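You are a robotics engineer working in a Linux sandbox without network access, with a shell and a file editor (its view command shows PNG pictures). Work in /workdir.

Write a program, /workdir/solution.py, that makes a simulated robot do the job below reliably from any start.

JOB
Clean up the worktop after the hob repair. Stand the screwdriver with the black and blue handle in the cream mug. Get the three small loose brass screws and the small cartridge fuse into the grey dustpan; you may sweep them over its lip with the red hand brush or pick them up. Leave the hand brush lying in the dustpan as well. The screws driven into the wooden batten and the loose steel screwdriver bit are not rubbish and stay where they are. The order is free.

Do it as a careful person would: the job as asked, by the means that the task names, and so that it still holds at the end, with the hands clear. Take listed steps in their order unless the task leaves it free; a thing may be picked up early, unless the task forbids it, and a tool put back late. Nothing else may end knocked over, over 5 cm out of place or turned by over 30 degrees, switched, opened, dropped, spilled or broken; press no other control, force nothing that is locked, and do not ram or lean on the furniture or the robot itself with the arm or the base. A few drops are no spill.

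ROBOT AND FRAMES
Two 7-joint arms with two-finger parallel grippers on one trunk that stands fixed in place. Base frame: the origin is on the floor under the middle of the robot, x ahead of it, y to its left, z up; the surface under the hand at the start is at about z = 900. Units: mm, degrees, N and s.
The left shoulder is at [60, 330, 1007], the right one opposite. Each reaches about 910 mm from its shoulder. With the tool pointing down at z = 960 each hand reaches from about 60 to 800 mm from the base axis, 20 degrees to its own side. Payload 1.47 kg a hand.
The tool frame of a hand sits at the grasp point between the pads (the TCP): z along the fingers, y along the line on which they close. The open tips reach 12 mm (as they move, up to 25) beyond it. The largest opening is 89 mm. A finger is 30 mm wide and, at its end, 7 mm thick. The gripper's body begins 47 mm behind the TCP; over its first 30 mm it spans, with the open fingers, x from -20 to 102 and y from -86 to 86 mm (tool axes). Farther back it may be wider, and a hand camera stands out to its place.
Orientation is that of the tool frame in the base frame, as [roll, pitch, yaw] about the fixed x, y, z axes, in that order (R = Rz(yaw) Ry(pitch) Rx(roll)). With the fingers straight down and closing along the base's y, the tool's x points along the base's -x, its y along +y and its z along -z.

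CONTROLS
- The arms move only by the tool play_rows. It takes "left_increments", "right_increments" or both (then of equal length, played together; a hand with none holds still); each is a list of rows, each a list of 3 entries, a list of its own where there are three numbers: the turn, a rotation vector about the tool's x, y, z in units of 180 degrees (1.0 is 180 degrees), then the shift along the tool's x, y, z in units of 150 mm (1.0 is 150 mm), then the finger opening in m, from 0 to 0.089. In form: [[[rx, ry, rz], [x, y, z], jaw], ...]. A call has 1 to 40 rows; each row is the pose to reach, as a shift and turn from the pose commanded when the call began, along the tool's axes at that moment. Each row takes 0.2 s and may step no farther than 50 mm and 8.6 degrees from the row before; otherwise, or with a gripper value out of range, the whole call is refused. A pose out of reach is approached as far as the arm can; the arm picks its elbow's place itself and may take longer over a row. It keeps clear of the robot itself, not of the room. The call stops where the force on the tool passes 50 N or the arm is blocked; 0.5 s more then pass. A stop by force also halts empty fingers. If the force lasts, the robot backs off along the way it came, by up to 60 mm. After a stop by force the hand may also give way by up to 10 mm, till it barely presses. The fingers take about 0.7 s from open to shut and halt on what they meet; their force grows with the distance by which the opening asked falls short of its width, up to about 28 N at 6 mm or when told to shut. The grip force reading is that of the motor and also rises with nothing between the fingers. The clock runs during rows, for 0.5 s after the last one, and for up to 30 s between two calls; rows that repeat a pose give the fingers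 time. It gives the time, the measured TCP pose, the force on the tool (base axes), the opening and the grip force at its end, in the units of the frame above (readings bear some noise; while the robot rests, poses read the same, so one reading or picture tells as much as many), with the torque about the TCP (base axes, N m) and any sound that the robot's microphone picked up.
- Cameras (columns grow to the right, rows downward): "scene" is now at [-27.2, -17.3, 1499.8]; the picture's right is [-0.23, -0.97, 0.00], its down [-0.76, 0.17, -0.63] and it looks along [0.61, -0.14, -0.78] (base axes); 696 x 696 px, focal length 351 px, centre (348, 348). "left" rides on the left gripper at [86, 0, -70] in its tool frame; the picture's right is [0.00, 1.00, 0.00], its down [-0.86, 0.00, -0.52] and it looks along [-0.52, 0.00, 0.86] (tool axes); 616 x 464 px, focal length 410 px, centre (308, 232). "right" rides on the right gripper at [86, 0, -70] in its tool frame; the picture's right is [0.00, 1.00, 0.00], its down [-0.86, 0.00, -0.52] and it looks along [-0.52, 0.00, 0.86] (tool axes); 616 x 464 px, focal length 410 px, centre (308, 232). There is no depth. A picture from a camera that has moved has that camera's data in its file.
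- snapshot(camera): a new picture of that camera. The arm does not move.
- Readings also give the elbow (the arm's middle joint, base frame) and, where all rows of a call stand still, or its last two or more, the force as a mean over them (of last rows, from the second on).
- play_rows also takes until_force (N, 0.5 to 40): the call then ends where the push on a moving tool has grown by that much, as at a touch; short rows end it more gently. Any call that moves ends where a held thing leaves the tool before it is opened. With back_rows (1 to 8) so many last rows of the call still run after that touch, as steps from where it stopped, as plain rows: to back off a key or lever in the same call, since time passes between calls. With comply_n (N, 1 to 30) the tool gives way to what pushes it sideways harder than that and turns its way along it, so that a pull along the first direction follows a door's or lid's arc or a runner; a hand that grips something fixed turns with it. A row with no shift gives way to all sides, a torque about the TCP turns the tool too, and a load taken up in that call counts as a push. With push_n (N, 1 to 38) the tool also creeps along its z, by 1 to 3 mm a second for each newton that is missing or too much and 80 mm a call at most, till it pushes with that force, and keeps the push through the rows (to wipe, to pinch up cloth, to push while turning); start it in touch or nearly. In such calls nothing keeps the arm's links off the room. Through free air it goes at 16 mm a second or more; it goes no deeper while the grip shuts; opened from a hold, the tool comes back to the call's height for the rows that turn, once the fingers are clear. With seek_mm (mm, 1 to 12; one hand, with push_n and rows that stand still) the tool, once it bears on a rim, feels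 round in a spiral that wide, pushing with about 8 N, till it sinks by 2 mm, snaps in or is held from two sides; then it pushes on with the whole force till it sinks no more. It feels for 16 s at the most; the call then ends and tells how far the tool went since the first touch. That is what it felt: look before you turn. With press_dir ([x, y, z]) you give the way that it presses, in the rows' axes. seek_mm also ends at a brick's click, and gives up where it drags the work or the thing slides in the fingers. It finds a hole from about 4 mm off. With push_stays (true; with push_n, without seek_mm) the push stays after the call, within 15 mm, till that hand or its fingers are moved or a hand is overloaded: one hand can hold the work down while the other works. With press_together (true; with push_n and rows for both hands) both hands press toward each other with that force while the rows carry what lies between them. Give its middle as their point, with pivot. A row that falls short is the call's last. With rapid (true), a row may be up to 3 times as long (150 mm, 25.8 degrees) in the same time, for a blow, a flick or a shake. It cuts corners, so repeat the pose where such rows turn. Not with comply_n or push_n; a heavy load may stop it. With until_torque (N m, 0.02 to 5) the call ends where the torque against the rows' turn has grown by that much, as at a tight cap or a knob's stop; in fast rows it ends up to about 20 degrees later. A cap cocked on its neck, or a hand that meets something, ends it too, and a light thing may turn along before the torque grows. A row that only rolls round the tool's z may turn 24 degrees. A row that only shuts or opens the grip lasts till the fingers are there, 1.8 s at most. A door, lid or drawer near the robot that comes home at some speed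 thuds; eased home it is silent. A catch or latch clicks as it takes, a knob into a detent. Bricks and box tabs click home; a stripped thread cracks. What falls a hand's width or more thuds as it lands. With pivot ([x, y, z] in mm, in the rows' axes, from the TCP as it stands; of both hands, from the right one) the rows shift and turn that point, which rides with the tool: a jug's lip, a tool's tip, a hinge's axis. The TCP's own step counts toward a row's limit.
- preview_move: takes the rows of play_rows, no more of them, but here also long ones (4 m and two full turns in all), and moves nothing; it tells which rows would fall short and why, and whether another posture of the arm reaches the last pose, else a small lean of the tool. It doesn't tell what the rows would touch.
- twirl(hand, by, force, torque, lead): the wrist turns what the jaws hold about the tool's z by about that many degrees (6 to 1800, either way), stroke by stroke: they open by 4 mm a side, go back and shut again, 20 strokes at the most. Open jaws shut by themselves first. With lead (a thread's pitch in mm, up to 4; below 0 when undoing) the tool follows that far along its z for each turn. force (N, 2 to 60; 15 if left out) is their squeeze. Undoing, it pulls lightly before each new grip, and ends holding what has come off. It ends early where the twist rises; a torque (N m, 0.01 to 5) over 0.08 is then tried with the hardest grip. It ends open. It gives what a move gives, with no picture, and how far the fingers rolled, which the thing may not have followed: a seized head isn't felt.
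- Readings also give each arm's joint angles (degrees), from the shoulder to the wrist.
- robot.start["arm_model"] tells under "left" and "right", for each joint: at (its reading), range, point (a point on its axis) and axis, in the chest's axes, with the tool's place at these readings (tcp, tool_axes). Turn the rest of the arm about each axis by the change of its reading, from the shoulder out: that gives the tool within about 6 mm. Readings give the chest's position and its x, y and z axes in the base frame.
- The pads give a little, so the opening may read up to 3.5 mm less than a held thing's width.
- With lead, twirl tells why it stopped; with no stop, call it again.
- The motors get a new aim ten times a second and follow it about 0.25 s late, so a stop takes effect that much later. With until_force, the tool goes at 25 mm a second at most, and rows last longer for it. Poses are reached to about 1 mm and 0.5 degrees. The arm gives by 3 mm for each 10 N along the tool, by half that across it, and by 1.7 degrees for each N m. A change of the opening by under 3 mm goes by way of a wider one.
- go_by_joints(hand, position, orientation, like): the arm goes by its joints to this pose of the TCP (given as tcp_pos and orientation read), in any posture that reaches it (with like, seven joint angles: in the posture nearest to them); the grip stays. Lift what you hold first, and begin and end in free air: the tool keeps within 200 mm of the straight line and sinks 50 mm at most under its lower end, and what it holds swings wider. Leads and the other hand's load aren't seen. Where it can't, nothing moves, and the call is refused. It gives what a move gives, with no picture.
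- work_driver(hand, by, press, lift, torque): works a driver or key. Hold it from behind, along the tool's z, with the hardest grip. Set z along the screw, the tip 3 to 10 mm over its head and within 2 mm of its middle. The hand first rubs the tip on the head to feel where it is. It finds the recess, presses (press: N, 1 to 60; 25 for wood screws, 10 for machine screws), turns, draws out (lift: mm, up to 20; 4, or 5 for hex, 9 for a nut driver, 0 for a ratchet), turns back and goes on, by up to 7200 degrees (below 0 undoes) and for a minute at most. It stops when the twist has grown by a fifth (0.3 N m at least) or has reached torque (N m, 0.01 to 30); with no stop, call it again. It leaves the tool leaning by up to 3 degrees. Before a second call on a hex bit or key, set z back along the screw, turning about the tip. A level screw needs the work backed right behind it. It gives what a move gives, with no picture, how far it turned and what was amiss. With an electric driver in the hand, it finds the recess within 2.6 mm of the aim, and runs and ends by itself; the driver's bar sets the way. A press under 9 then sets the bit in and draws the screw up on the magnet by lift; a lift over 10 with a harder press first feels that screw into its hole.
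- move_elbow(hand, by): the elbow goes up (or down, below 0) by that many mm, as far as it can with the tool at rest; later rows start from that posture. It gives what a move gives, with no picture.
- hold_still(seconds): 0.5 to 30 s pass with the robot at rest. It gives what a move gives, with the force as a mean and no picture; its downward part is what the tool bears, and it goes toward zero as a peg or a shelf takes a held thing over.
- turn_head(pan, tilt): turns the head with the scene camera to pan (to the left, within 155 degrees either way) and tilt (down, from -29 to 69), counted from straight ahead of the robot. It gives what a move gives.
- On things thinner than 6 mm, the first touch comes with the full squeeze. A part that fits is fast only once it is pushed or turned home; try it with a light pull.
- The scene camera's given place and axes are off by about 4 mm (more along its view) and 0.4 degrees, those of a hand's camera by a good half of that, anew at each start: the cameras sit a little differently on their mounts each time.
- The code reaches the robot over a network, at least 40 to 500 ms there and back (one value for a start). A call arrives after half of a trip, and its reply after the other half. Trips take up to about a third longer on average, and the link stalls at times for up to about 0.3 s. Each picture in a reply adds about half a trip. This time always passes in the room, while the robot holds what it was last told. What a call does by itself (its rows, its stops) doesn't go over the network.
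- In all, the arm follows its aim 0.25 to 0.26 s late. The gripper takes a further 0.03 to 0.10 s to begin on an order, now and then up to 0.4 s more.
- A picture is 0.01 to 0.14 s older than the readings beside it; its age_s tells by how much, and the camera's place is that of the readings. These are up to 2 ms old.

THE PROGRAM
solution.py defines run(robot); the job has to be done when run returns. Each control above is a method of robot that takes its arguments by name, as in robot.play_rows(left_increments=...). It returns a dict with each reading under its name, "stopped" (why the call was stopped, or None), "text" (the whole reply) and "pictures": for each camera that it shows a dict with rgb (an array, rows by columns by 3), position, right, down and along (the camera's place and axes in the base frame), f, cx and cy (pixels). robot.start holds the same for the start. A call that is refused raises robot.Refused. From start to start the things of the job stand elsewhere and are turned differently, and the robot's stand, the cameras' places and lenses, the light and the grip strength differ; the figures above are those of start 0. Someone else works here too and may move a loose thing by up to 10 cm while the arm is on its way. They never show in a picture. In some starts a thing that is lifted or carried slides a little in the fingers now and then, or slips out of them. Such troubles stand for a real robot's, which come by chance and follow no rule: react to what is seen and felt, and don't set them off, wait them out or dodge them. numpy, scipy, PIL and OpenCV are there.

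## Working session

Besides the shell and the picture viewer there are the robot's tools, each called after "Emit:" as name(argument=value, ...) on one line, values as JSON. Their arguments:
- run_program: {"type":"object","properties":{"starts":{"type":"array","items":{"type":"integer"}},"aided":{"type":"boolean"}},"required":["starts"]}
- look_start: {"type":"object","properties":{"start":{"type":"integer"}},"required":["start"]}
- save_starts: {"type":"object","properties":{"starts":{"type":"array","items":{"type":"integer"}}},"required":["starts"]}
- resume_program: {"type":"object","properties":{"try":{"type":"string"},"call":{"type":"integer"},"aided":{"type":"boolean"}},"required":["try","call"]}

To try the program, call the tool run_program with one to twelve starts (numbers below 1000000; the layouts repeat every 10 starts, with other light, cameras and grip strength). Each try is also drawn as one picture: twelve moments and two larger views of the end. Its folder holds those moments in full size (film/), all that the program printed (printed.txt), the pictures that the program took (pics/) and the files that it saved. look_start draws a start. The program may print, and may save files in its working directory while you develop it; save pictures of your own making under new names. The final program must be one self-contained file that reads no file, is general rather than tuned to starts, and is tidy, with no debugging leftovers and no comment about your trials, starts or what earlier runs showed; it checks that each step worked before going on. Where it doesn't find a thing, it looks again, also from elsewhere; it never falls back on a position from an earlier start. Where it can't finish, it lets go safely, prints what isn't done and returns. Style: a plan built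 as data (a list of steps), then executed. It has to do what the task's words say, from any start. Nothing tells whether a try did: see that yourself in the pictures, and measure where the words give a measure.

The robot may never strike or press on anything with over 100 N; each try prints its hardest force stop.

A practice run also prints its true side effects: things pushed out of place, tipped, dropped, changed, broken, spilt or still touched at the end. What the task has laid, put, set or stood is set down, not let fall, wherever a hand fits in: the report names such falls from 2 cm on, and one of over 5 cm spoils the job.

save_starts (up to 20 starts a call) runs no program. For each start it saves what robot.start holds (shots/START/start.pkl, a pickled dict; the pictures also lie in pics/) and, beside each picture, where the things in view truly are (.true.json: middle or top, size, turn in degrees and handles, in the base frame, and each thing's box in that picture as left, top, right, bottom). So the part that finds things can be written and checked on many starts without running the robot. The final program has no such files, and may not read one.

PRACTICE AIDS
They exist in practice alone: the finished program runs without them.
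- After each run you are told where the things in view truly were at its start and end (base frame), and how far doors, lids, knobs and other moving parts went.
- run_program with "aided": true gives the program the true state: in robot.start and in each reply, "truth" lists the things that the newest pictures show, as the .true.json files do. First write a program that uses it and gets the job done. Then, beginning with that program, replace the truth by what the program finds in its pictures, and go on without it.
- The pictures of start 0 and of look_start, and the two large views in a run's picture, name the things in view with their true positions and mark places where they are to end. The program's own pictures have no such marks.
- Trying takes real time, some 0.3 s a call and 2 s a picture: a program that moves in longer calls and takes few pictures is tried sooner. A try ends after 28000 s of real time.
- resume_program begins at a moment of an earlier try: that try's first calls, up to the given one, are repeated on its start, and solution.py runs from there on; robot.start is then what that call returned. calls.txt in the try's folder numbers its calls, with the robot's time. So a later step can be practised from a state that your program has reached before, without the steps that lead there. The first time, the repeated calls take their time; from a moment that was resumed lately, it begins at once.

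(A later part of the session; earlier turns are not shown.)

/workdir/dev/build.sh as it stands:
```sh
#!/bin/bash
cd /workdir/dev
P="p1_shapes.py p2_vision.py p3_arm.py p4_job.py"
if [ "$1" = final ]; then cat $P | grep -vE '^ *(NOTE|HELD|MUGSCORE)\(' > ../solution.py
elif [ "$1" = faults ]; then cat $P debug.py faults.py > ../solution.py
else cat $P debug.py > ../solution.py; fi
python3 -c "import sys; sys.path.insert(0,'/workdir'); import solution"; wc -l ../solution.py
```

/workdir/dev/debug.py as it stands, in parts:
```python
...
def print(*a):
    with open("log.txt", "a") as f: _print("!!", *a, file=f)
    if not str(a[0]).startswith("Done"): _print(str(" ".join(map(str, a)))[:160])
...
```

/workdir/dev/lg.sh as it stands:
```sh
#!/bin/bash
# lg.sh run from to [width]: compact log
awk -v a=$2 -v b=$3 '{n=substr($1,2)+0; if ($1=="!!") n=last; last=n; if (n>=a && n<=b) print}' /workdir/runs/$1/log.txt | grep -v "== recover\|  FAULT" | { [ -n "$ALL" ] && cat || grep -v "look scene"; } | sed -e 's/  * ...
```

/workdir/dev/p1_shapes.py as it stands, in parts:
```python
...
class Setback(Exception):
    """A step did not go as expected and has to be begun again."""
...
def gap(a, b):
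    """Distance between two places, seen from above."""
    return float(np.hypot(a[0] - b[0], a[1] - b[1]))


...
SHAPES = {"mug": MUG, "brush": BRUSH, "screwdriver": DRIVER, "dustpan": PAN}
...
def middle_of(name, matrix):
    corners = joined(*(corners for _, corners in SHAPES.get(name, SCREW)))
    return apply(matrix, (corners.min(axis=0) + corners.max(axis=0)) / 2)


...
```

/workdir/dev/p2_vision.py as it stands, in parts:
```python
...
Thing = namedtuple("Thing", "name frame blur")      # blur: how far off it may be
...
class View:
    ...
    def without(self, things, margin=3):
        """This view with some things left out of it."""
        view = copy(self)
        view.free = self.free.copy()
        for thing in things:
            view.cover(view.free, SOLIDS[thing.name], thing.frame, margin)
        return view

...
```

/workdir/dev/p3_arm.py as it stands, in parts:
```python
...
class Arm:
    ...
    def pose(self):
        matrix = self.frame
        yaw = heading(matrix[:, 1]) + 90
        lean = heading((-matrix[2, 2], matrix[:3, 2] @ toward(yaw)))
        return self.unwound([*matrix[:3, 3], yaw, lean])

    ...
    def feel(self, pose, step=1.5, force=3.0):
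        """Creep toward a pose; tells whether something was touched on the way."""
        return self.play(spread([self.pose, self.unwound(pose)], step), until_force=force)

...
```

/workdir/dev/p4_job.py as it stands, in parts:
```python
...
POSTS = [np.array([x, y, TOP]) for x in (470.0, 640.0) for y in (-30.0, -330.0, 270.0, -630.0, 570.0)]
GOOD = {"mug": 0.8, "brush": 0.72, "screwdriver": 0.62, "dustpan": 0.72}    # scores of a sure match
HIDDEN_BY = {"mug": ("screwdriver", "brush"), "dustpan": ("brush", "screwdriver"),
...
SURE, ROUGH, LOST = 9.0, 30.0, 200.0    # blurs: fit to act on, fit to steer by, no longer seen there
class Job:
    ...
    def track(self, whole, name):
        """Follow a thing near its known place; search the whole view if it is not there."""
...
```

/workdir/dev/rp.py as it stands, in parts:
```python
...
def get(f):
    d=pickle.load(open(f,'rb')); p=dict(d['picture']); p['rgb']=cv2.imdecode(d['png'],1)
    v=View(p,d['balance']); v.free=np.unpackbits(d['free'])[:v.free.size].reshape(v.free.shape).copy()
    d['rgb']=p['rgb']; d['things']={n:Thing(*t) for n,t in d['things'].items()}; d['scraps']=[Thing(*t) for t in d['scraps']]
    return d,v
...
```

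```bash
cd /workdir/dev; cat -n p4_job.py.new | sed -n 260,500p; sed -n 138,175p p4_job.py
```

```text
   260	    def choose(self, arm, ways, obstacles, above):
   261	        """The cheapest way, counting tight room and a strained wrist, that the arm can reach."""
   262	        rated = []
   263	        for way in sorted(ways, key=lambda way: way.cost):
   264	            if len(rated) > 5 and way.cost > sorted(cost for cost, _ in rated)[2]:
   265	                break
   266	            twist = abs(arm.twist(way.pose))
   267	            room = obstacles.clearance(apply(tool_frame(way.pose), arm.points(way.jaw)))
   268	            if twist < 168 and room > 0:
   269	                cost = way.cost + 0.3 * (ROOMY - room) ** 2 + twist / 30 + max(twist - 125, 0) / 2
   270	                cost += 12 * sum(close_to(way.pose, pose, 10) for pose in self.missed)
   271	                cost += 8 * (abs(wrap(way.pose[3] - arm.pose[3])) > 45 and gap(way.pose, arm.pose) < 30)
   272	                rated.append((cost, way))
   273	        for _, way in sorted(rated, key=lambda pair: pair[0])[:12]:
   274	            if arm.can_reach(above(way.pose), way.pose):
   275	                return way
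   276	        raise Setback("there is no room for the hand")
   277	
   278	    def approach(self, arm, target, grips, hover):
   279	        """Hover over a thing until a last look finds it under the fingers."""
   280	        before = None
   281	        for _ in range(5):
   282	            thing = target()
   283	            way = self.choose(arm, grips(thing), self.obstacles(thing), hover)
   284	            self.travel(arm, hover(way.pose), way.jaw)
   285	            if before and gap(before.frame[:, 3], thing.frame[:, 3]) < 20:
   286	                self.missed.append(way.pose)
   287	                return thing, way
   288	            before = thing
   289	            self.look(arm.side)
   290	        raise Setback("the thing to grip does not keep still")
   291	
   292	    def take(self, arm, thing, way, widths, lift):
   293	        """Shut the fingers on a thing and lift it a little."""
   294	        arm.grip(0)
   295	        if not widths[0] < arm.width < widths[1]:
   296	            arm.grip(way.jaw)
   297	            raise Setback(f"the fingers missed the {thing.name}")
   298	        self.missed.pop()
   299	        self.things.pop(thing.name, None)
   300	        self.scraps = [scrap for scrap in self.scraps if scrap is not thing]
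   301	        in_hand = np.linalg.solve(tool_frame(raised(way.pose, arm.pose[2] if thing.name not in SHAPES else way.pose[2])), way.thing)
   302	        arm.load = Load(thing.name, in_hand, [arm.pose])
   303	        arm.move(raised(arm.pose, arm.pose[2] + lift))
   304	
   305	    def carry(self, arm, vessel, spots, above):
   306	        """Bring the load to just above a spot in a vessel, watching whether that stays put."""
   307	        self.look("scene")
   308	        for _ in range(7):
   309	            if self.frame_of(vessel) is None:
   310	                break
   311	            changes = self.changes
   312	            obstacles = self.obstacles()
   313	            others = self.obstacles(self.things["mug"]) if vessel == "mug" else obstacles
   314	            way = self.choose(arm, spots(arm, self.frame_of(vessel)), others, above)
   315	            poses = spread([arm.pose, *arm.route(above(way.pose), obstacles)], 20)
   316	            for leg in np.array_split(poses, len(poses) // 9 + 1):
   317	                arm.move(*leg)
   318	                self.look("scene")
   319	                if self.changes != changes:
   320	                    break
   321	            else:
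   322	                return way
   323	        raise Setback(f"the {vessel} is not where it was")
   324	
   325	    def put_down(self, arm, by):
   326	        """Open the fingers and note where the load is left."""
   327	        left = Thing(arm.load.name, arm.frame @ arm.load.in_hand, SURE + 1)
   328	        arm.release(by)
   329	        if left.name in SHAPES:
   330	            self.things[left.name] = left
   331	        else:
   332	            self.scraps.append(left)
   333	
   334	    def recover(self, arm):
   335	        """After a setback: take back what is still held, and lift the hand clear."""
   336	        try:
   337	            if arm.load:
   338	                arm.grip(0)
   339	            if arm.load and arm.width > 2:
   340	                first, *trail = arm.load.trail
   341	                arm.move(*trail[::-1], raised(first, first[2] + 12))
   342	                arm.feel(raised(first, first[2] - 10))
   343	                self.put_down(arm, 14)
   344	        except (Setback, self.robot.Refused):
   345	            pass
   346	        if arm.load:
   347	            name, matrix = arm.load.name, arm.frame @ arm.load.in_hand
   348	            if name in SHAPES:
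   349	                self.things[name] = Thing(name, matrix, LOST - 1)
   350	            arm.release(14)
   351	        if arm.pose[2] < TOP + 200:
   352	            arm.move(drawn_back(arm.pose, 60))
   353	        arm.rise()
   354	
   355	    # ---- the steps
   356	
   357	    def take_stock(self):
   358	        """Find everything afresh."""
   359	        for arm in self.arms:
   360	            self.park(arm)
   361	        self.look("scene")
   362	        for name in ("screwdriver", "mug", "brush", "dustpan"):
   363	            self.attempt(partial(Job.inspect, name=name))
   364	
   365	    def scraps_stowed(self, count):
   366	        return sum(self.is_stowed(scrap.frame[:3, 3]) for scrap in self.scraps) >= count
   367	
   368	    def stow_scrap(self):
   369	        self.assure("dustpan")
   370	        scrap = self.find_loose_scrap()
   371	        if self.scraps_stowed(SCRAPS):
   372	            return
   373	        if scrap is None:
   374	            raise Setback("no loose screw or fuse was found")
   375	        place = scrap.frame[:3, 3]
   376	        self.tried.append(place)
   377	
   378	        def target():
   379	            near = [other for other in self.scraps if gap(other.frame[:, 3], place) < 25]
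   380	            if not near:
   381	                raise Setback(f"the {scrap.name} is not where it was")
   382	            return min(near, key=lambda other: gap(other.frame[:, 3], place))
   383	
   384	        arm = self.arm_for(self.things["dustpan"].frame[:3, 3])
   385	        scrap, way = self.approach(arm, target, scrap_grips, lambda pose: raised(pose, TOP + 135))
   386	        arm.settle(way.pose, 8)
   387	        self.take(arm, scrap, way, (3, 28), 16)
   388	        way = self.carry(arm, "dustpan", scrap_spots, lambda pose: raised(pose, pose[2] + 16))
   389	        arm.settle(way.pose, 10)
   390	        arm.move(raised(arm.pose, arm.pose[2] + 2))
   391	        self.put_down(arm, 12)
   392	        arm.move(raised(arm.pose, TOP + 150))
   393	        self.look(arm.side)
   394	
   395	    def brush_stowed(self):
   396	        brush = self.frame_of("brush")
   397	        return brush is not None and all(self.is_stowed(apply(brush, (x, 0, 30))) for x in (0, 130))
   398	
   399	    def stow_brush(self):
   400	        self.assure("dustpan", "mug")
   401	        self.inspect("brush")
   402	        arm = self.arm_for(self.things["dustpan"].frame[:3, 3])
   403	        brush, way = self.approach(arm, partial(self.needed, "brush"), brush_grips,
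   404	                                   lambda pose: raised(pose, TOP + 175))
   405	        if arm.feel(way.pose, 5.0):
   406	            raise Setback("the fingers met something on their way to the brush")
   407	        self.take(arm, brush, way, (12, 44), 32)
   408	        way = self.carry(arm, "dustpan", brush_spots, lambda pose: raised(pose, pose[2] + 32))
   409	        arm.settle(way.pose, SAG, 2.0)
   410	        self.put_down(arm, 16)
   411	        arm.move(raised(arm.pose, TOP + 150))
   412	        self.inspect("brush")
   413	
   414	    def screwdriver_stands(self):
   415	        mug, screwdriver = self.frame_of("mug"), self.frame_of("screwdriver")
   416	        return mug is not None and screwdriver is not None and stands_in(mug, screwdriver)
   417	
   418	    def stand_screwdriver(self):
   419	        self.inspect("mug")
   420	        screwdriver = self.inspect("screwdriver")
   421	        if self.screwdriver_stands():
   422	            return
   423	        arm = self.arm_for(screwdriver.frame[:3, 3], self.things["mug"].frame[:3, 3])
   424	        screwdriver, way = self.approach(arm, partial(self.needed, "screwdriver"), screwdriver_grips,
   425	                                         lambda pose: drawn_back(pose, 110))
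   426	        if arm.feel(way.pose, 5.0) and arm.pose[2] > way.pose[2] + 5:
   427	            raise Setback("the fingers met something on their way to the screwdriver")
   428	        self.take(arm, screwdriver, way, (22, 38), 70)
   429	
   430	        def above(pose):
   431	            return np.array([*(pose[:3] - 128 * (tool_frame(pose) @ arm.load.in_hand)[:3, 0]), *pose[3:]])
   432	
   433	        way = self.carry(arm, "mug", screwdriver_spots, above)
   434	        if arm.feel(above(way.pose) + 0.89 * (way.pose - above(way.pose)), 5.0, 2.0):
   435	            raise Setback("the screwdriver did not go into the mug")
   436	        if not arm.feel(raised(way.pose, way.pose[2] - 15), 1.5, 2.0):
   437	            raise Setback("the screwdriver did not meet the mug's floor")
   438	        held = Thing("screwdriver", arm.frame @ arm.load.in_hand, 0)
   439	        around = self.picture(arm.side).without([held]).match(MUG, self.things["mug"].frame)
   440	        MUGSCORE(around)
   441	        if around.score < 0.45:
   442	            raise Setback("the screwdriver met something, but the mug is not around it")
   443	        self.put_down(arm, 24)
   444	        arm.move(drawn_back(arm.pose, 70))
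   445	        arm.rise()
   446	        self.inspect("screwdriver")
   447	
   448	    def needed(self, name):
   449	        if not self.known(name):
   450	            raise Setback(f"the {name} is not where it was")
   451	        return self.things[name]
   452	
   453	    def attempt(self, action):
   454	        """Do something; after a setback, say so and bring the hands to safety."""
   455	        try:
   456	            action(self)
   457	        except (Setback, self.robot.Refused) as setback:
   458	            print(f"Setback: {setback}")
   459	            for arm in self.arms:
   460	                try:
   461	                    self.recover(arm)
   462	                except (Setback, self.robot.Refused) as trouble:
   463	                    print(f"Setback: {trouble}")
   464	
   465	
   466	# ---------------------------------------------------------------- the plan
   467	
   468	Step = namedtuple("Step", "aim holds action")
   469	PLAN = [Step(f"{count} of the {SCRAPS} scraps (three screws, one fuse) in the dustpan",
   470	             partial(Job.scraps_stowed, count=count), Job.stow_scrap) for count in range(1, SCRAPS + 1)]
   471	PLAN += [Step("the brush lying in the dustpan", Job.brush_stowed, Job.stow_brush),
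   472	         Step("the screwdriver standing in the mug", Job.screwdriver_stands, Job.stand_screwdriver)]
   473	ROUNDS, TRIES = 3, 4
   474	
   475	
   476	def run(robot):
   477	    job = Job(robot)
   478	    job.attempt(Job.take_stock)
   479	    for _ in range(ROUNDS):
   480	        for step in PLAN:
   481	            for _ in range(TRIES):
   482	                if not step.holds(job):
   483	                    job.attempt(step.action)
   484	        job.attempt(Job.take_stock)
   485	        if all(step.holds(job) for step in PLAN):
   486	            break
   487	    for arm in job.arms:
   488	        job.attempt(partial(Job.park, arm=arm))
   489	    for step in PLAN:
   490	        print(f"{'Done' if step.holds(job) else 'NOT done'}: {step.aim}")

    def frame_of(self, name):
        return next((thing.frame for thing in self.known(name)), None)

    def track(self, whole, name):
        """Follow a thing near its known place; search the whole view if it is not there."""
        view = whole.without(self.known(*HIDDEN_BY[name]))

        def rated(fit):
            unseen = max(0.9 - whole.match(SHAPES[name], fit.frame).seen, 0)
            blur = view.blur_at(middle_of(name, fit.frame)) + 30 * unseen
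            return Thing(name, fit.frame, blur + (fit.score < GOOD[name]) * (ROUGH + 100 * (1 - worth(fit))))

        old = self.things.get(name)
        if old and old.blur < ROUGH:
            there = view.match(SHAPES[name], old.frame)
            if there.seen < 0.4:
                return
            fit = refit(view, name, old.frame)
            new = rated(fit)
            ends = SHAPES[name][0][1] * (name != "mug")
            shift = np.linalg.norm(apply(new.frame, ends) - apply(old.frame, ends), axis=1).max()
            moved = shift > old.blur + new.blur and fit.score > there.score + 0.12
            if new.blur < ROUGH and (moved or new.blur < old.blur + 1):
                self.things[name] = new
                self.changes += moved
            if fit.score > GOOD[name] - 0.2 and (new.blur < ROUGH or there.score > GOOD[name] - 0.3):
                return
            self.things[name] = old = old._replace(blur=LOST)
            self.changes += 1
        fit = search(view, name, self.frame_of("mug"))
        if fit.score > 0.45 and fit.seen > 0.3 and (old is None or rated(fit).blur < old.blur):
            self.things[name] = rated(fit)

    def track_scraps(self, view):
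        found = list(find_scraps(view, self.frame_of("dustpan")))
        kept = [old for old in self.scraps if not view.shows(old.frame[:3, 3], 26)
                and all(gap(old.frame[:, 3], new.frame[:, 3]) > 16 for new in found)]
```

```bash
cd /workdir/dev; cat rp.py; cat moved.py; ls ../runs | tr '\n' ' '; nproc; du -sh ../runs; df -h /workdir | tail -1
```

```text
import sys,glob,time,pickle; sys.path.insert(0,'/workdir/dev')
from util import sheet,uv
_notes=[]
def HELD(*a): pass
def NOTE(*a): _notes.append(a)
exec(''.join(open(f'/workdir/dev/{n}.py').read() for n in ('p1_shapes','p2_vision','p3_arm','p4_job')))
np.set_printoptions(precision=2,suppress=True,linewidth=200)
def get(f):
    d=pickle.load(open(f,'rb')); p=dict(d['picture']); p['rgb']=cv2.imdecode(d['png'],1)
    v=View(p,d['balance']); v.free=np.unpackbits(d['free'])[:v.free.size].reshape(v.free.shape).copy()
    d['rgb']=p['rgb']; d['things']={n:Thing(*t) for n,t in d['things'].items()}; d['scraps']=[Thing(*t) for t in d['scraps']]
    return d,v
def draw(d,v,extra=(),masks=False):
    im=d['rgb'].copy(); im[v.free==0]=im[v.free==0]//2+np.uint8([0,0,60])
    for t in [*d['things'].values(),*d['scraps'],*extra]:
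        for col,pts in SHAPES.get(t.name,SOLIDS[t.name]):
            px,z=v.project(apply(t.frame,pts))
            if z.min()>5: cv2.polylines(im,[cv2.convexHull(np.round(px).astype(np.int32))],True,(0,255,0) if t.blur<30 else (255,0,255),1)
    if masks:
        c=v.colours
        m=np.dstack([c['red']*255+c['cream']*220+c['dark']*90,c['cream']*220+c['dark']*90+c['black']*100,c['blue']*255+c['grey']*70])*v.free[...,None]
        im=np.hstack([im,np.uint8(np.clip(m,0,255))])
    return im
def L(run,n): return f'/workdir/runs/{run}/look{int(n):03d}.pkl'
if __name__=='__main__':
    ims=[]
    for a in sys.argv[1:]:
        run,ns=a.split(':')
        for n in ns.split(','): ims.append(draw(*get(L(run,n.rstrip('m'))),masks=n.endswith('m')))
    cols=1 if max(i.shape[1] for i in ims)>800 else 2 if len(ims)<=4 else 3
    sheet(ims,min(cols,len(ims)),'/workdir/dev/v.png',1 if len(ims)<=4 else .7)
# things whose believed place jumped between looks (not by being carried)
import pickle,glob,sys,numpy as np
for run in sorted(sum((glob.glob('/workdir/runs/'+p) for p in sys.argv[1:]),[])):
    last={}; out=[]; picks=[]; pan0=None; seen=[]
    for f in sorted(glob.glob(run+'/look*.pkl')):
        d=pickle.load(open(f,'rb'))
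        for a in d['arms']:
            if a[3]: last.pop(a[3][0],None)
        for n,(_,fr,b) in d['things'].items():
            if b<9:
                if n in last and np.linalg.norm(fr[:2,3]-last[n][:2,3])>14: out.append(f"{f[-7:-4]}:{n}{(fr[:2,3]-last[n][:2,3]).round()}")
                last[n]=fr
                if n=='dustpan' and pan0 is None: pan0=fr[:2,3]
        if pan0 is not None:
            for n,fr,b in d['scraps']:
                p=fr[:2,3]-pan0+(440,-256)
                if p[1]>-250 and np.linalg.norm(np.array([(444,-106),(505,-60),(425,-20),(507,-140)]+seen)-p,axis=1).min()>14 and p[1]<110 and p[0]<640: seen.append(tuple(p)); out.append(f"{f[-7:-4]}:{n}@{p.round()}")
    if out: print(run[14:],*out)
002_start0 003_start0 004_start0 005_start1 005_start10 005_start11 005_start13 005_start2 005_start3 005_start4 005_start5 005_start6 005_start7 005_start8 005_start9 007_start0 008_start0 009_start1 009_start10 009_start2 009_start3 009_start4 009_start5 009_start6 009_start7 009_start8 009_start9 010_start1011 010_start2022 010_start30033 010_start4044 010_start505055 010_start6066 010_start77777 010_start888 011_start120 011_start121 011_start122 011_start123 011_start124 011_start125 011_start126 011_start127 011_start128 011_start129 012_start200 012_start201 013_start202 013_start203 013_start204 013_start205 2
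2.9G	../runs
/dev/vda        252G  4.5G   77G   6% /
```

```bash
cd /workdir/dev; cp p4_job.py p4_job.old; mv p4_job.py.new p4_job.py
cat > t11.py <<'E'
# replay track() on stored looks; report where the result differs from what was stored
from rp import *
import sys
class J(Job):
    def __init__(s): s.changes=0
n=0; t0=time.time()
for run in sorted(sum((glob.glob('/workdir/runs/'+p) for p in sys.argv[1:]),[])):
    out=[]
    for f in sorted(glob.glob(run+'/look*.pkl')):
        d,v=get(f)
        j=J(); j.things={k:Thing(*t) for k,t in d['before'][0].items()}
        held=[Thing(a[3][0],a[1]@a[3][1],0) for a in d['arms'] if a[3] and a[3][0] in SHAPES]
        if any(h.name=='screwdriver' for h in held) and d['camera']!='scene': continue
        if 'screwdriver' in d['things'] and 'screwdriver' not in j.things and d['things']['screwdriver'].blur==SURE+1: continue
        v=v.without(held)
        for name in SHAPES:
            if all(name!=h.name for h in held): j.track(v,name)
        n+=1
        for k,t in j.things.items():
            o=d['things'].get(k)
            if o is None: out.append(f"{f[-7:-4]}{d['camera'][0]}:+{k[:3]}b{t.blur:.0f}")
            elif (gap(middle_of(k,o.frame),middle_of(k,t.frame))>6 or (o.blur<30)!=(t.blur<30)):
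                out.append(f"{f[-7:-4]}{d['camera'][0]}:{k[:3]}d{gap(middle_of(k,o.frame),middle_of(k,t.frame)):.0f}b{o.blur:.0f}>{t.blur:.0f}")
    print(run[14:],*out,flush=True)
print(n,time.time()-t0)
E
python3 t11.py '011_*12[0-4]' > /tmp/a.txt & python3 t11.py '011_*12[6-9]' > /tmp/b.txt; wait; cat /tmp/a.txt /tmp/b.txt | cut -c1-400
```

```text
011_start120
011_start121
011_start122
011_start123
011_start124
262 134.49445033073425
011_start126
011_start127
011_start128
011_start129
209 106.4043037891388
```

```bash
cd /workdir/dev; python3 - <<'E'
s=open('p4_job.py').read()
s=s.replace('''        if arm.feel(way.pose, 5.0):
            raise Setback("the fingers met something on their way to the brush")''','''        if arm.feel(way.pose, 5.0) and arm.pose[2] > way.pose[2] + 8:
            raise Setback("the fingers met something on their way to the brush")''')
s=s.replace('"brush": 0.72, "screwdriver"','"brush": 0.68, "screwdriver"')
open('p4_job.py','w').write(s)
E
./build.sh faults
```

```text
1299 ../solution.py
```

Emit:
run_program(starts=[202,203], aided=true)

```text
start 202: the program ran to its end; ended at 608 s after 309 calls; force stops 0; side effects: dustpan was pushed out of place; bit flat was pushed out of place; picture: runs/014_start202/film.png
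truly, at the start (base frame, mm): bit screwdriver middle [572.0, 353.0, 914.0], turned 108.0 degrees; case screw middle [394.0, -56.0, 904.0], turned -50.0 degrees; dustpan middle [390.0, -378.0, 932.0], turned 90.0 degrees; case screw middle [455.0, -10.0, 904.0], turned -90.0 degrees; case screw middle [375.0, 30.0, 904.0], turned -90.0 degrees; 13 amp fuse middle [457.0, -90.0, 903.0], turned -90.0 degrees; hand brush middle [311.0, -29.0, 939.0], turned -98.0 degrees; mug middle [460.0, 166.0, 947.0], turned -104.0 degrees; black lead plug middle [623.0, 132.0, 943.0], turned -90.0 degrees; red lead plug middle [623.0, 108.0, 943.0], turned -90.0 degrees; meter dial middle [678.0, 120.0, 939.0], turned to 0.0 degrees (shut 0.0, open 165.0); black test lead middle [607.0, 2.0, 905.0]; impact driver middle [740.0, 334.0, 1039.0], turned -67.0 degrees; multimeter middle [690.0, 120.0, 919.0], turned -90.0 degrees; red test lead middle [642.0, 2.0, 905.0]
truly, at the end (base frame, mm): bit screwdriver middle [467.0, 165.0, 992.0], turned 169.0 degrees; dustpan middle [454.0, -473.0, 932.0], turned 113.0 degrees; case screw middle [392.0, -506.0, 907.0], turned -150.0 degrees; 13 amp fuse middle [352.0, -416.0, 907.0], turned 21.0 degrees; hand brush middle [457.0, -374.0, 948.0], turned -140.0 degrees; support batten middle [555.0, -680.0, 922.0], turned -90.0 degrees
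truly, parts that move: meter dial turns from 0 (shut) to 165 (open) degrees: 0 at the start, 0 to 0 on the way, 0 at the end; top tool drawer slides from 0 (shut) to 420 (open) mm: 0 at the start, 0 to 0 on the way, 0 at the end; second tool drawer slides from 0 (shut) to 420 (open) mm: 0 at the start, 0 to 0 on the way, 0 at the end; direction switch slides from -4 (shut) to 4 (open) mm: -0 at the start, -0 to -0 on the way, -0 at the end; driver trigger slides from 0 (shut) to 8 (open) mm: -0 at the start, -0 to -0 on the way, -0 at the end; battery release button turns from 0 (shut) to 14 (open) degrees: -0 at the start, -0 to -0 on the way, -0 at the end
F vessel scrap
F vessel brush
Setback: the dustpan is not where it was
Setback: there is no room for the hand
F vessel screwdriver
Setback: the screwdriver met something, but the mug is not around it
END calls 309 time 607.7 cpu 102

start 203: the program ran to its end; ended at 1514 s after 836 calls; force stops 0; side effects: dustpan was pushed out of place; picture: runs/014_start203/film.png
truly, at the start (base frame, mm): bit screwdriver middle [672.0, 353.0, 914.0], turned 108.0 degrees; case screw middle [494.0, -56.0, 904.0], turned -50.0 degrees; dustpan middle [490.0, -378.0, 932.0], turned 90.0 degrees; case screw middle [555.0, -10.0, 904.0], turned -90.0 degrees; case screw middle [475.0, 30.0, 904.0], turned -90.0 degrees; 13 amp fuse middle [557.0, -90.0, 903.0], turned -90.0 degrees; hand brush middle [390.0, 91.0, 939.0], turned -90.0 degrees
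truly, at the end (base frame, mm): bit screwdriver middle [484.0, 72.0, 992.0], turned 132.0 degrees; dustpan middle [525.0, -437.0, 932.0], turned 83.0 degrees; hand brush middle [596.0, -356.0, 950.0], turned -177.0 degrees
truly, parts that move: meter dial turns from 0 (shut) to 165 (open) degrees: 0 at the start, 0 to 0 on the way, 0 at the end; top tool drawer slides from 0 (shut) to 420 (open) mm: 0 at the start, 0 to 0 on the way, 0 at the end; second tool drawer slides from 0 (shut) to 420 (open) mm: 0 at the start, 0 to 0 on the way, 0 at the end; spare battery release button turns from 0 (shut) to 14 (open) degrees: -0 at the start, -0 to -0 on the way, -0 at the end
F vessel scrap
Setback: the right hand did not touch down where it should have
Setback: no loose screw or fuse was found
Setback: no loose screw or fuse was found
Setback: no loose screw or fuse was found
Setback: no loose screw or fuse was found
Setback: no loose screw or fuse was found
Setback: no loose screw or fuse was found
Setback: no loose screw or fuse was found
Setback: no loose screw or fuse was found
F slip brush
Setback: the brush slipped from the fingers
F slip screwdriver
Setback: the screwdriver slipped from the fingers
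Setback: the screwdriver met something, but the mug is not around it
Setback: the screwdriver met something, but the mug is not around it
Setback: the screwdriver met something, but the mug is not around it
Setback: no loose screw or fuse was found
END calls 836 time 1514.0 cpu 310
```

```bash
cd /workdir/dev; grep -n "FAULT\|!!\|TRUTH dustpan\|thawed\|TRUTH bit flat\|== stow\|== stand" ../runs/014_start202/log.txt | cut -c1-150 | head -60
```

```text
28:[21 52s]   FAULT vessel scrap (0, 95, 0) -1
29:!! F vessel scrap
49:[35 86s]   thawed
77:[55 135s]     TRUTH dustpan [ 397. -378.  932.] 90.0 0
153:[113 248s]   FAULT vessel brush (0, 80, 0) -1
154:!! F vessel brush
176:[127 272s]   thawed
195:[139 298s]     TRUTH dustpan [ 409. -409.  932.] 98.0 0
203:[141 301s]     TRUTH dustpan [ 454. -473.  932.] 113.0 0
207:!! Setback: the dustpan is not where it was
261:!! Setback: there is no room for the hand
325:[227 466s]   FAULT vessel screwdriver (-70, -20, 0) -1
326:!! F vessel screwdriver
355:!! Setback: the screwdriver met something, but the mug is not around it
370:[257 520s]   thawed
441:!! Done: 1 of the 4 scraps (three screws, one fuse) in the dustpan
442:!! Done: 2 of the 4 scraps (three screws, one fuse) in the dustpan
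443:!! Done: 3 of the 4 scraps (three screws, one fuse) in the dustpan
444:!! Done: 4 of the 4 scraps (three screws, one fuse) in the dustpan
445:!! Done: the brush lying in the dustpan
446:!! Done: the screwdriver standing in the mug
447:!! END calls 309 time 607.7 cpu 102
```

View /workdir/runs/014_start202/film.png

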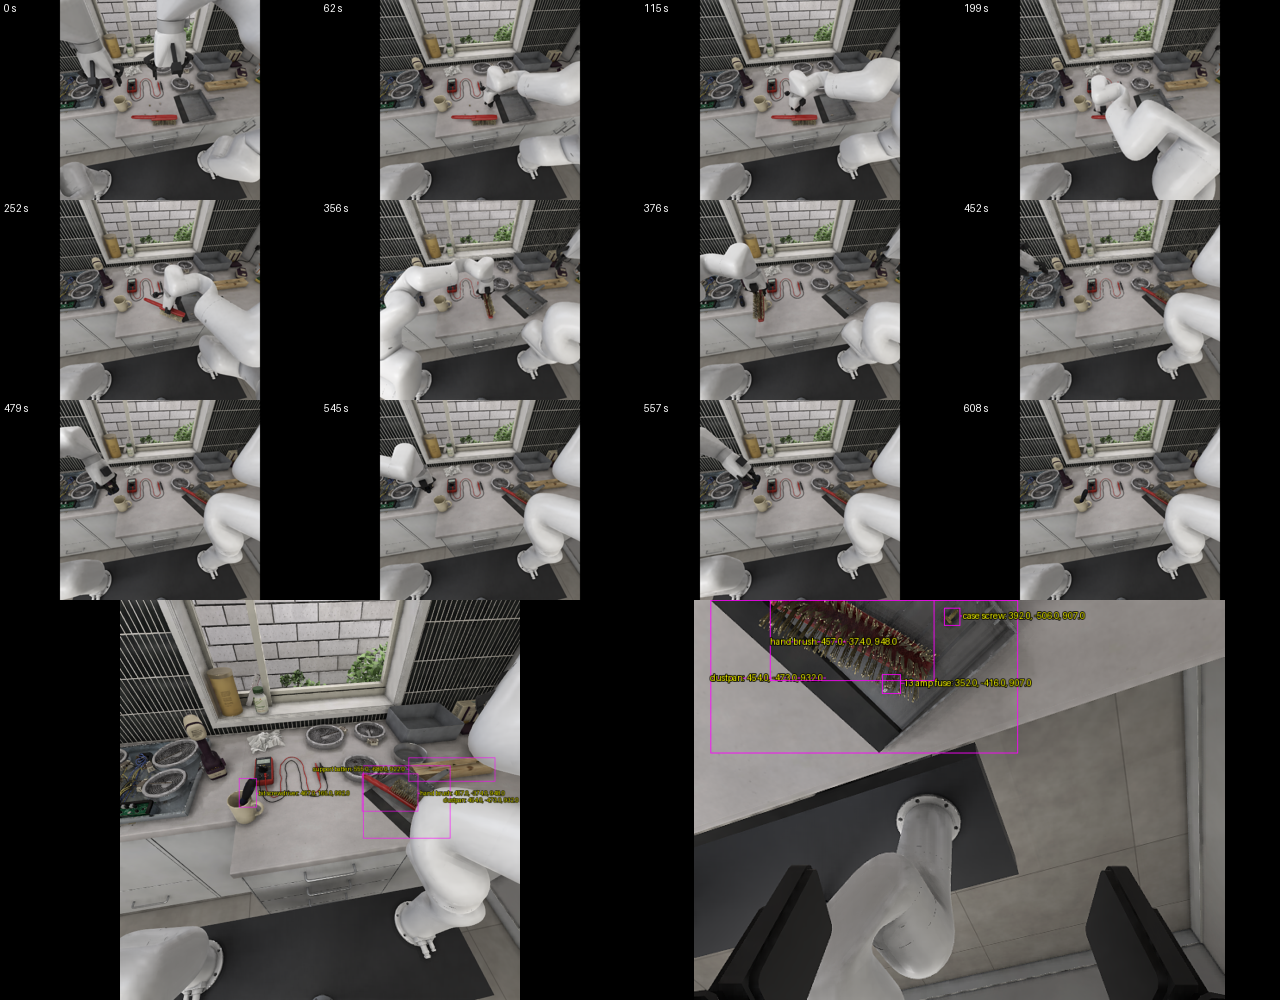

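```bash
cd /workdir/dev; ALL=1 ./lg.sh 014_start202 113 146 150; ./lg.sh 014_start202 49 57 150
```

```text
113 r 2 [302 -71 993] [-179 0 82] w 35 
113 TRUTH hand brush [309 -29 970] -98 1
!! F vessel brush
114 look scene mug[459 162]-105b4 drv[578 352]18b4 pan[394 -225]-90b4 f[322 -290] s[328 -379] s[373 -379] s[492 -370]
115 choose [402 -240 963 0 0 ] jaw 51 cost 8.2
116 r 8 [334 -127 993] [179 0 54] w 35 
116 TRUTH hand brush [360 -93 970] -125 1
117 look scene mug[459 162]-105b4 drv[578 352]18b4 pan[394 -225]-90b4 f[322 -290] s[328 -379] s[373 -379] s[492 -370]
118 r 8 [371 -182 995] [-179 -0 27] w 35 
118 TRUTH hand brush [409 -163 972] -152 0
119 look scene mug[459 162]-105b4 drv[578 352]18b4 pan[394 -225]-90b4 f[322 -290] s[328 -379] s[373 -379] s[492 -370]
120 r 8 [402 -241 995] [179 0 0] w 35 
120 TRUTH hand brush [445 -241 973] -180 1
121 look scene mug[459 162]-105b4 drv[578 352]18b4 pan[394 -225]-90b4 f[322 -290] s[328 -379] s[373 -379] s[492 -370]
122 r 3 [402 -240 984] [179 -0 0] w 35 
122 TRUTH hand brush [445 -240 961] -180 1
123 r 21 [404 -239 969] [179 -0 0] w 35  TOUCH 
123 TRUTH hand brush [447 -240 946] -180 1
124 r 1 [403 -239 969] [179 -0 0] w 51 
124 TRUTH hand brush [447 -234 944] -180 8
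125 r 3 [403 -240 1051] [-179 -0 0] w 51 
125 TRUTH hand brush [441 -131 933] -179 176
125 == inspect brush
126 r 6 [379 -239 1196] [179 -30 0 ] w 88 
127 thawed
127 look right mug[459 162]-105b4 drv[578 352]18b4 pan[394 -305 ]-90b4 brush[438 -132 ]-178b5 f[322 -288] s[370 -384] s[487 -375] s[328 -379]
127 == inspect brush
128 r 4 [369 -134 1194 ] [-179 -31 0] w 88 
129 look right mug[459 162]-105b4 drv[578 352]18b4 pan[394 -305 ]-90b4 brush[438 -132]-179b3 s[325 -385] s[369 -384] s[487 -376] f[322 -288]
130 choose [477 -132 929 1 0 ] jaw 42 cost 0.0
131 r 6 [480 -133 1075] [179 -0 0] w 41 
132 look right mug[459 162]-105b4 drv[578 352]18b4 pan[394 -305 ]-90b4 brush[438 -132]-179b3 s[325 -385] s[369 -384] s[487 -376] f[322 -288]
133 choose [477 -132 929 1 0 ] jaw 42 cost 0.0
134 r 30 [478 -129 929] [-179 -0 1] w 41 
135 r 1 [477 -128 929] [179 0 1] w 35 
136 r 2 [477 -128 962] [-179 -0 1] w 35 
136 TRUTH hand brush [437 -130 960] -179 164
137 look scene mug[459 162]-105b4 drv[578 352]18b4 pan[394 -305 ]-90b4 s[325 -385] s[369 -384] s[487 -376] f[322 -288]
138 choose [473 -329 973 0 14 ] jaw 51 cost 50.4
139 r 6 [475 -228 982] [179 -6 0] w 35 
139 TRUTH case screw [499 -390 907] 146 79
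139 TRUTH case screw [340 -424 907] -166 78
139 TRUTH case screw [384 -417 907] -164 78
139 TRUTH pan [409 -409 932] 98 0
139 TRUTH 13 amp fuse [325 -326 907] 6 90
139 TRUTH hand brush [435 -229 975] -179 157
140 look scene mug[459 162]-105b4 drv[578 352]18b4 pan[394 -305 ]-90b4 s[325 -385] s[369 -384] s[487 -376] f[322 -288]
141 r 6 [474 -328 1006] [179 -14 0] w 35 
141 TRUTH case screw [538 -431 907] 47 79
141 TRUTH case screw [392 -506 907] -150 78
141 TRUTH case screw [433 -488 907] -149 78
141 TRUTH pan [454 -473 932] 113 0
141 TRUTH 13 amp fuse [352 -416 907] 21 90
141 TRUTH hand brush [436 -329 994] -180 149
142 look scene mug[459 162]-105b4 drv[578 352]18b4 pan[738 496]86b91 s[325 -385] s[369 -384] s[487 -376] f[322 -288]
!! Setback: the pan is not where it was
143 r 1 [473 -329 1006] [-179 -14 0] w 35 
144 r 14 [476 -128 942] [-180 0 1] w 35 
144 TRUTH hand brush [438 -130 944] -179 171
145 r 16 [477 -129 929] [180 0 1] w 35  TOUCH 
145 TRUTH hand brush [440 -130 932] -179 176
146 r 1 [477 -129 929] [180 0 1] w 50 
50 r 6 [491 -379 943] [179 -0 92] w 9 
50 TRUTH case screw [490 -373 922] 5 78
52 r 2 [487 -377 938] [179 0 92] w 9 
52 TRUTH case screw [487 -371 917] 6 77
53 r 13 [488 -378 929] [179 0 92] w 9  TOUCH 
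53 TRUTH case screw [488 -372 908] 6 77
54 r 1 [489 -377 930] [-179 0 92] w 9 
55 r 1 [488 -377 930] [179 -0 92] w 22 
55 TRUTH pan [397 -378 932] 90 0
55 TRUTH 13 amp fuse [324 -287 907] -1 90
56 r 3 [486 -378 1052] [179 -0 92] w 22 
57 look right mug[459 162]-105b4 brush[310 -32]-98b3 drv[578 352]18b4 pan[399 -310]-90b15 s[490 -378] s[372 26] f[318 -291] s[451 -11]
57 == inspect pan
```

```bash
cd /workdir/dev; grep -n "FAULT\|!! S\|TRUTH dustpan\|thawed\|mugscore\|== stow_b\|== stand" ../runs/014_start203/log.txt | cut -c1-130 | head -50
```

```text
57:[44 81s]   FAULT vessel scrap (80, 0, 0) -1
69:[51 90s]     TRUTH dustpan [ 524. -438.  932.] 82.0 0
74:!! Setback: the right hand did not touch down where it should have
87:[62 107s]   thawed
232:!! Setback: no loose screw or fuse was found
285:!! Setback: no loose screw or fuse was found
338:!! Setback: no loose screw or fuse was found
391:!! Setback: no loose screw or fuse was found
444:!! Setback: no loose screw or fuse was found
497:!! Setback: no loose screw or fuse was found
548:!! Setback: no loose screw or fuse was found
599:!! Setback: no loose screw or fuse was found
617:[535 1008s]   FAULT slip brush 0
636:!! Setback: the brush slipped from the fingers
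695:[586 1090s]   FAULT slip screwdriver 70
714:!! Setback: the screwdriver slipped from the fingers
758:[630 1146s]   mugscore 0.0 0.0
759:!! Setback: the screwdriver met something, but the mug is not around it
810:[666 1206s]   mugscore 0.0 0.0
811:!! Setback: the screwdriver met something, but the mug is not around it
861:[702 1266s]   mugscore 0.0 0.0
862:!! Setback: the screwdriver met something, but the mug is not around it
938:!! Setback: no loose screw or fuse was found
1000:[816 1478s]   mugscore 0.86 0.3
```

```bash
cd /workdir/dev; ./lg.sh 014_start203 50 58 150; grep "TRUTH case\|TRUTH 13" ../runs/014_start203/log.txt | tail -8; ./lg.sh 014_start203 596 631 140 | grep -v "TRUTH bit scr\|TRUTH bit drv"; python3 rp.py 014_start203:630,816 2>&1 | tail -1
```

```text
51 r 6 [638 -377 946 ] [179 0 89] w 9 
51 TRUTH case screw [638 -379 924] 0 78
51 TRUTH pan [524 -438 932] 82 0
51 TRUTH 13 amp fuse [459 -427 906] 173 90
51 TRUTH scorched heating element [739 -319 914] -118 0
53 r 2 [638 -377 945] [179 0 89] w 9  TOUCH 
!! Setback: the right hand did not touch down where it should have
54 r 1 [638 -377 945] [-179 -0 89] w 9 
55 r 22 [494 -56 935 ] [179 0 39 ] w 9 
55 TRUTH case screw [494 -57 914] -51 77
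56 r 14 [494 -56 925] [179 0 39 ] w 9  TOUCH 
56 TRUTH case screw [494 -57 904] -51 77
57 r 1 [494 -56 925] [-179 -0 38] w 23 
58 r 2 [495 -57 984] [180 -0 38] w 23 
[237 443s]     TRUTH case screw [ 450. -432.  907.] 175.0 78
[286 536s]     TRUTH case screw [ 450. -432.  907.] 175.0 78
[335 632s]     TRUTH case screw [ 450. -432.  907.] 175.0 78
[384 720s]     TRUTH case screw [ 450. -432.  907.] 175.0 78
[552 1032s]     TRUTH case screw [ 450. -432.  907.] 175.0 78
[552 1032s]     TRUTH case screw [ 465. -428.  909.] -98.0 59
[573 1065s]     TRUTH case screw [ 598. -447.  907.] -143.0 79
[773 1409s]     TRUTH case screw [ 450. -432.  907.] 175.0 78
596 l 5 [529 144 1119] [180 10 46] w 31 
596 dropping at [529 144 1119 46 -10]
597 l 2 [530 144 1119] [180 10 46] w 57 {'heard': 'thud, thud, thud'}
598 l 2 [529 144 1119] [180 10 46] w 0 
!! Setback: the drv slipped from the fingers
599 l 1 [529 144 1119] [180 10 46] w 0 
600 l 1 [529 144 1119] [180 10 46] w 14 
601 l 3 [491 157 1210] [179 10 46] w 14 
601 == inspect mug
602 l 10 [419 112 1195] [180 -30 0 ] w 87 
603 TRUTH cross bit [648 270 912] 135 92
603 look left mug[485 109]86b3 pan[536 -362]-97b4 brush[578 -344]-173b18 drv[594 210]51b6 s[601 -450]
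603 == inspect drv
604 l 4 [526 209 1195] [179 -31 0 ] w 87 
605 look left mug[485 109]86b3 pan[536 -362]-97b4 brush[578 -344]-173b18 drv[593 208]50b4 s[601 -450]
606 choose [563 173 928 49 10 ] jaw 54 cost 10
607 l 8 [550 160 1036] [-179 -10 49] w 53 
608 look left mug[485 109]86b3 pan[536 -362]-97b4 brush[578 -344]-173b18 drv[593 206 ]50b2 s[601 -450]
609 choose [564 170 928 50 10 ] jaw 54 cost 10
610 l 22 [562 168 929] [179 -10 50] w 53 
611 l 1 [562 169 928] [-179 -10 50] w 32 
612 l 4 [562 169 998] [-179 -10 50] w 32 
614 held 0.97 seen 1.00 shift [1 -0 -3] pitch 1.6
615 choose [484 88 1043 90 -66 ] jaw 54 cost 14.0
616 l 7 [544 141 1076] [180 -0 55] w 32 
618 held 0.97 seen 1.00 shift [1 0 -3] pitch 1.3
619 l 7 [513 99 1121] [179 21 66] w 32 
621 held 0.96 seen 1.00 shift [2 -0 -5] pitch 2.2
622 l 7 [499 80 1144] [179 44 78] w 32 
624 held 0.93 seen 1.00 shift [0 -0 -8] pitch 3.7
625 l 7 [484 57 1167] [-179 65 91 ] w 32 
627 held 0.92 seen 1.00 shift [0 -0 -7] pitch 3.2
628 l 23 [483 84 1057] [179 65 89] w 32 
629 l 20 [483 85 1051] [179 65 89] w 32  TOUCH 
630 mugscore 0 0.0
!! Setback: the drv met something, but the mug is not around it
631 l 1 [483 85 1051] [-179 65 90] w 32 
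```

View /workdir/dev/v.png

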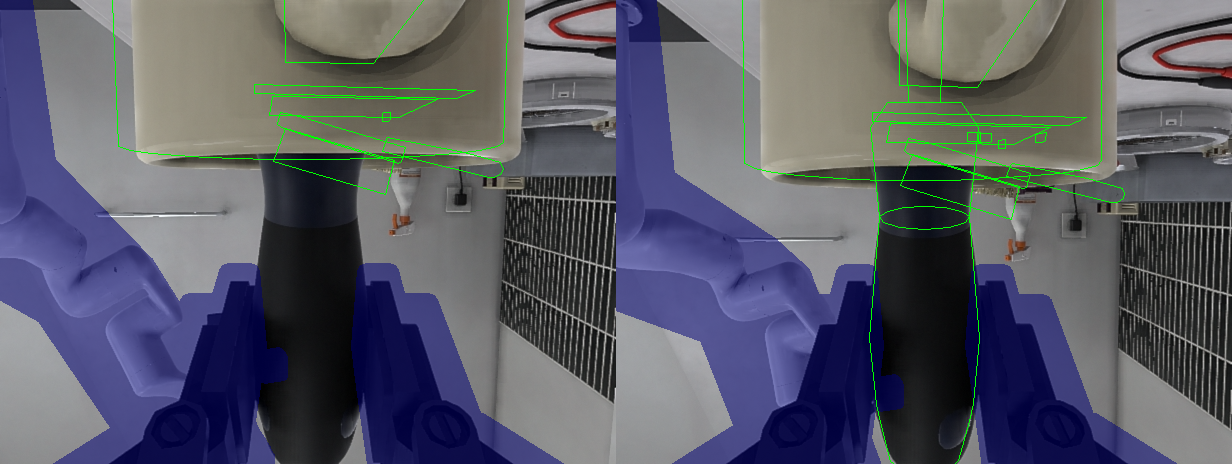

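```bash
cd /workdir/dev; ls ../runs/014_start203/look6[23]*; grep -h mugscore ../runs/01[0-4]*/log.txt | awk '{printf "%s/%s ", $4,$5}'; echo; grep "TRUTH case\|TRUTH 13" ../runs/014_start203/log.txt | awk '{n=substr($1,2)+0; if (n>56 && n<240) print}' | cut -c1-90 | tail -22
```

```text
../runs/014_start203/look620.pkl
../runs/014_start203/look621.pkl
../runs/014_start203/look623.pkl
../runs/014_start203/look624.pkl
../runs/014_start203/look626.pkl
../runs/014_start203/look627.pkl
../runs/014_start203/look630.pkl
../runs/014_start203/look638.pkl
0.81/0.38 0.87/0.32 0.89/0.32 0.9/0.33 0.9/0.32 0.95/0.31 0.78/0.37 0.88/0.25 0.92/0.35 0.84/0.49 0.92/0.36 0.94/0.38 0.91/0.35 0.84/0.47 0.91/0.37 0.87/0.35 0.9/0.24 0.88/0.34 0.9/0.31 0.81/0.4 0.14/0.34 0.86/0.31 0.89/0.32 0.1/0.32 0.9/0.34 0.0/0.0 0.0/0.0 0.0/0.0 0.86/0.3 
[74 125s]     TRUTH case screw [ 508. -238.  922.] -142.0 77
[76 128s]     TRUTH case screw [ 479. -342.  923.] -165.0 78
[78 131s]     TRUTH case screw [ 450. -434.  923.] 175.0 77
[80 133s]     TRUTH case screw [ 451. -432.  917.] 175.0 77
[81 134s]     TRUTH case screw [ 451. -431.  913.] 175.0 78
[83 136s]     TRUTH case screw [ 452. -433.  907.] 177.0 78
[96 164s]     TRUTH case screw [471.  30. 919.] -91.0 79
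[99 167s]     TRUTH case screw [470. -84. 921.] -91.0 78
[101 170s]     TRUTH case screw [ 466. -198.  919.] -91.0 79
[103 173s]     TRUTH case screw [ 464. -314.  923.] -91.0 78
[105 176s]     TRUTH case screw [ 462. -427.  921.] -91.0 79
[107 178s]     TRUTH case screw [ 461. -427.  917.] -91.0 79
[110 181s]     TRUTH case screw [ 465. -428.  909.] -98.0 59
[121 199s]     TRUTH case screw [496. -59. 918.] -65.0 78
[124 202s]     TRUTH case screw [ 528. -188.  919.] -54.0 78
[126 205s]     TRUTH case screw [ 563. -319.  922.] -43.0 78
[128 208s]     TRUTH case screw [ 595. -446.  922.] -32.0 78
[130 210s]     TRUTH case screw [ 595. -448.  917.] -31.0 78
[131 213s]     TRUTH case screw [ 595. -447.  907.] -30.0 78
[132 214s]     TRUTH case screw [ 596. -447.  910.] -30.0 78
[188 346s]     TRUTH case screw [ 450. -432.  907.] 175.0 78
[237 443s]     TRUTH case screw [ 450. -432.  907.] 175.0 78
```

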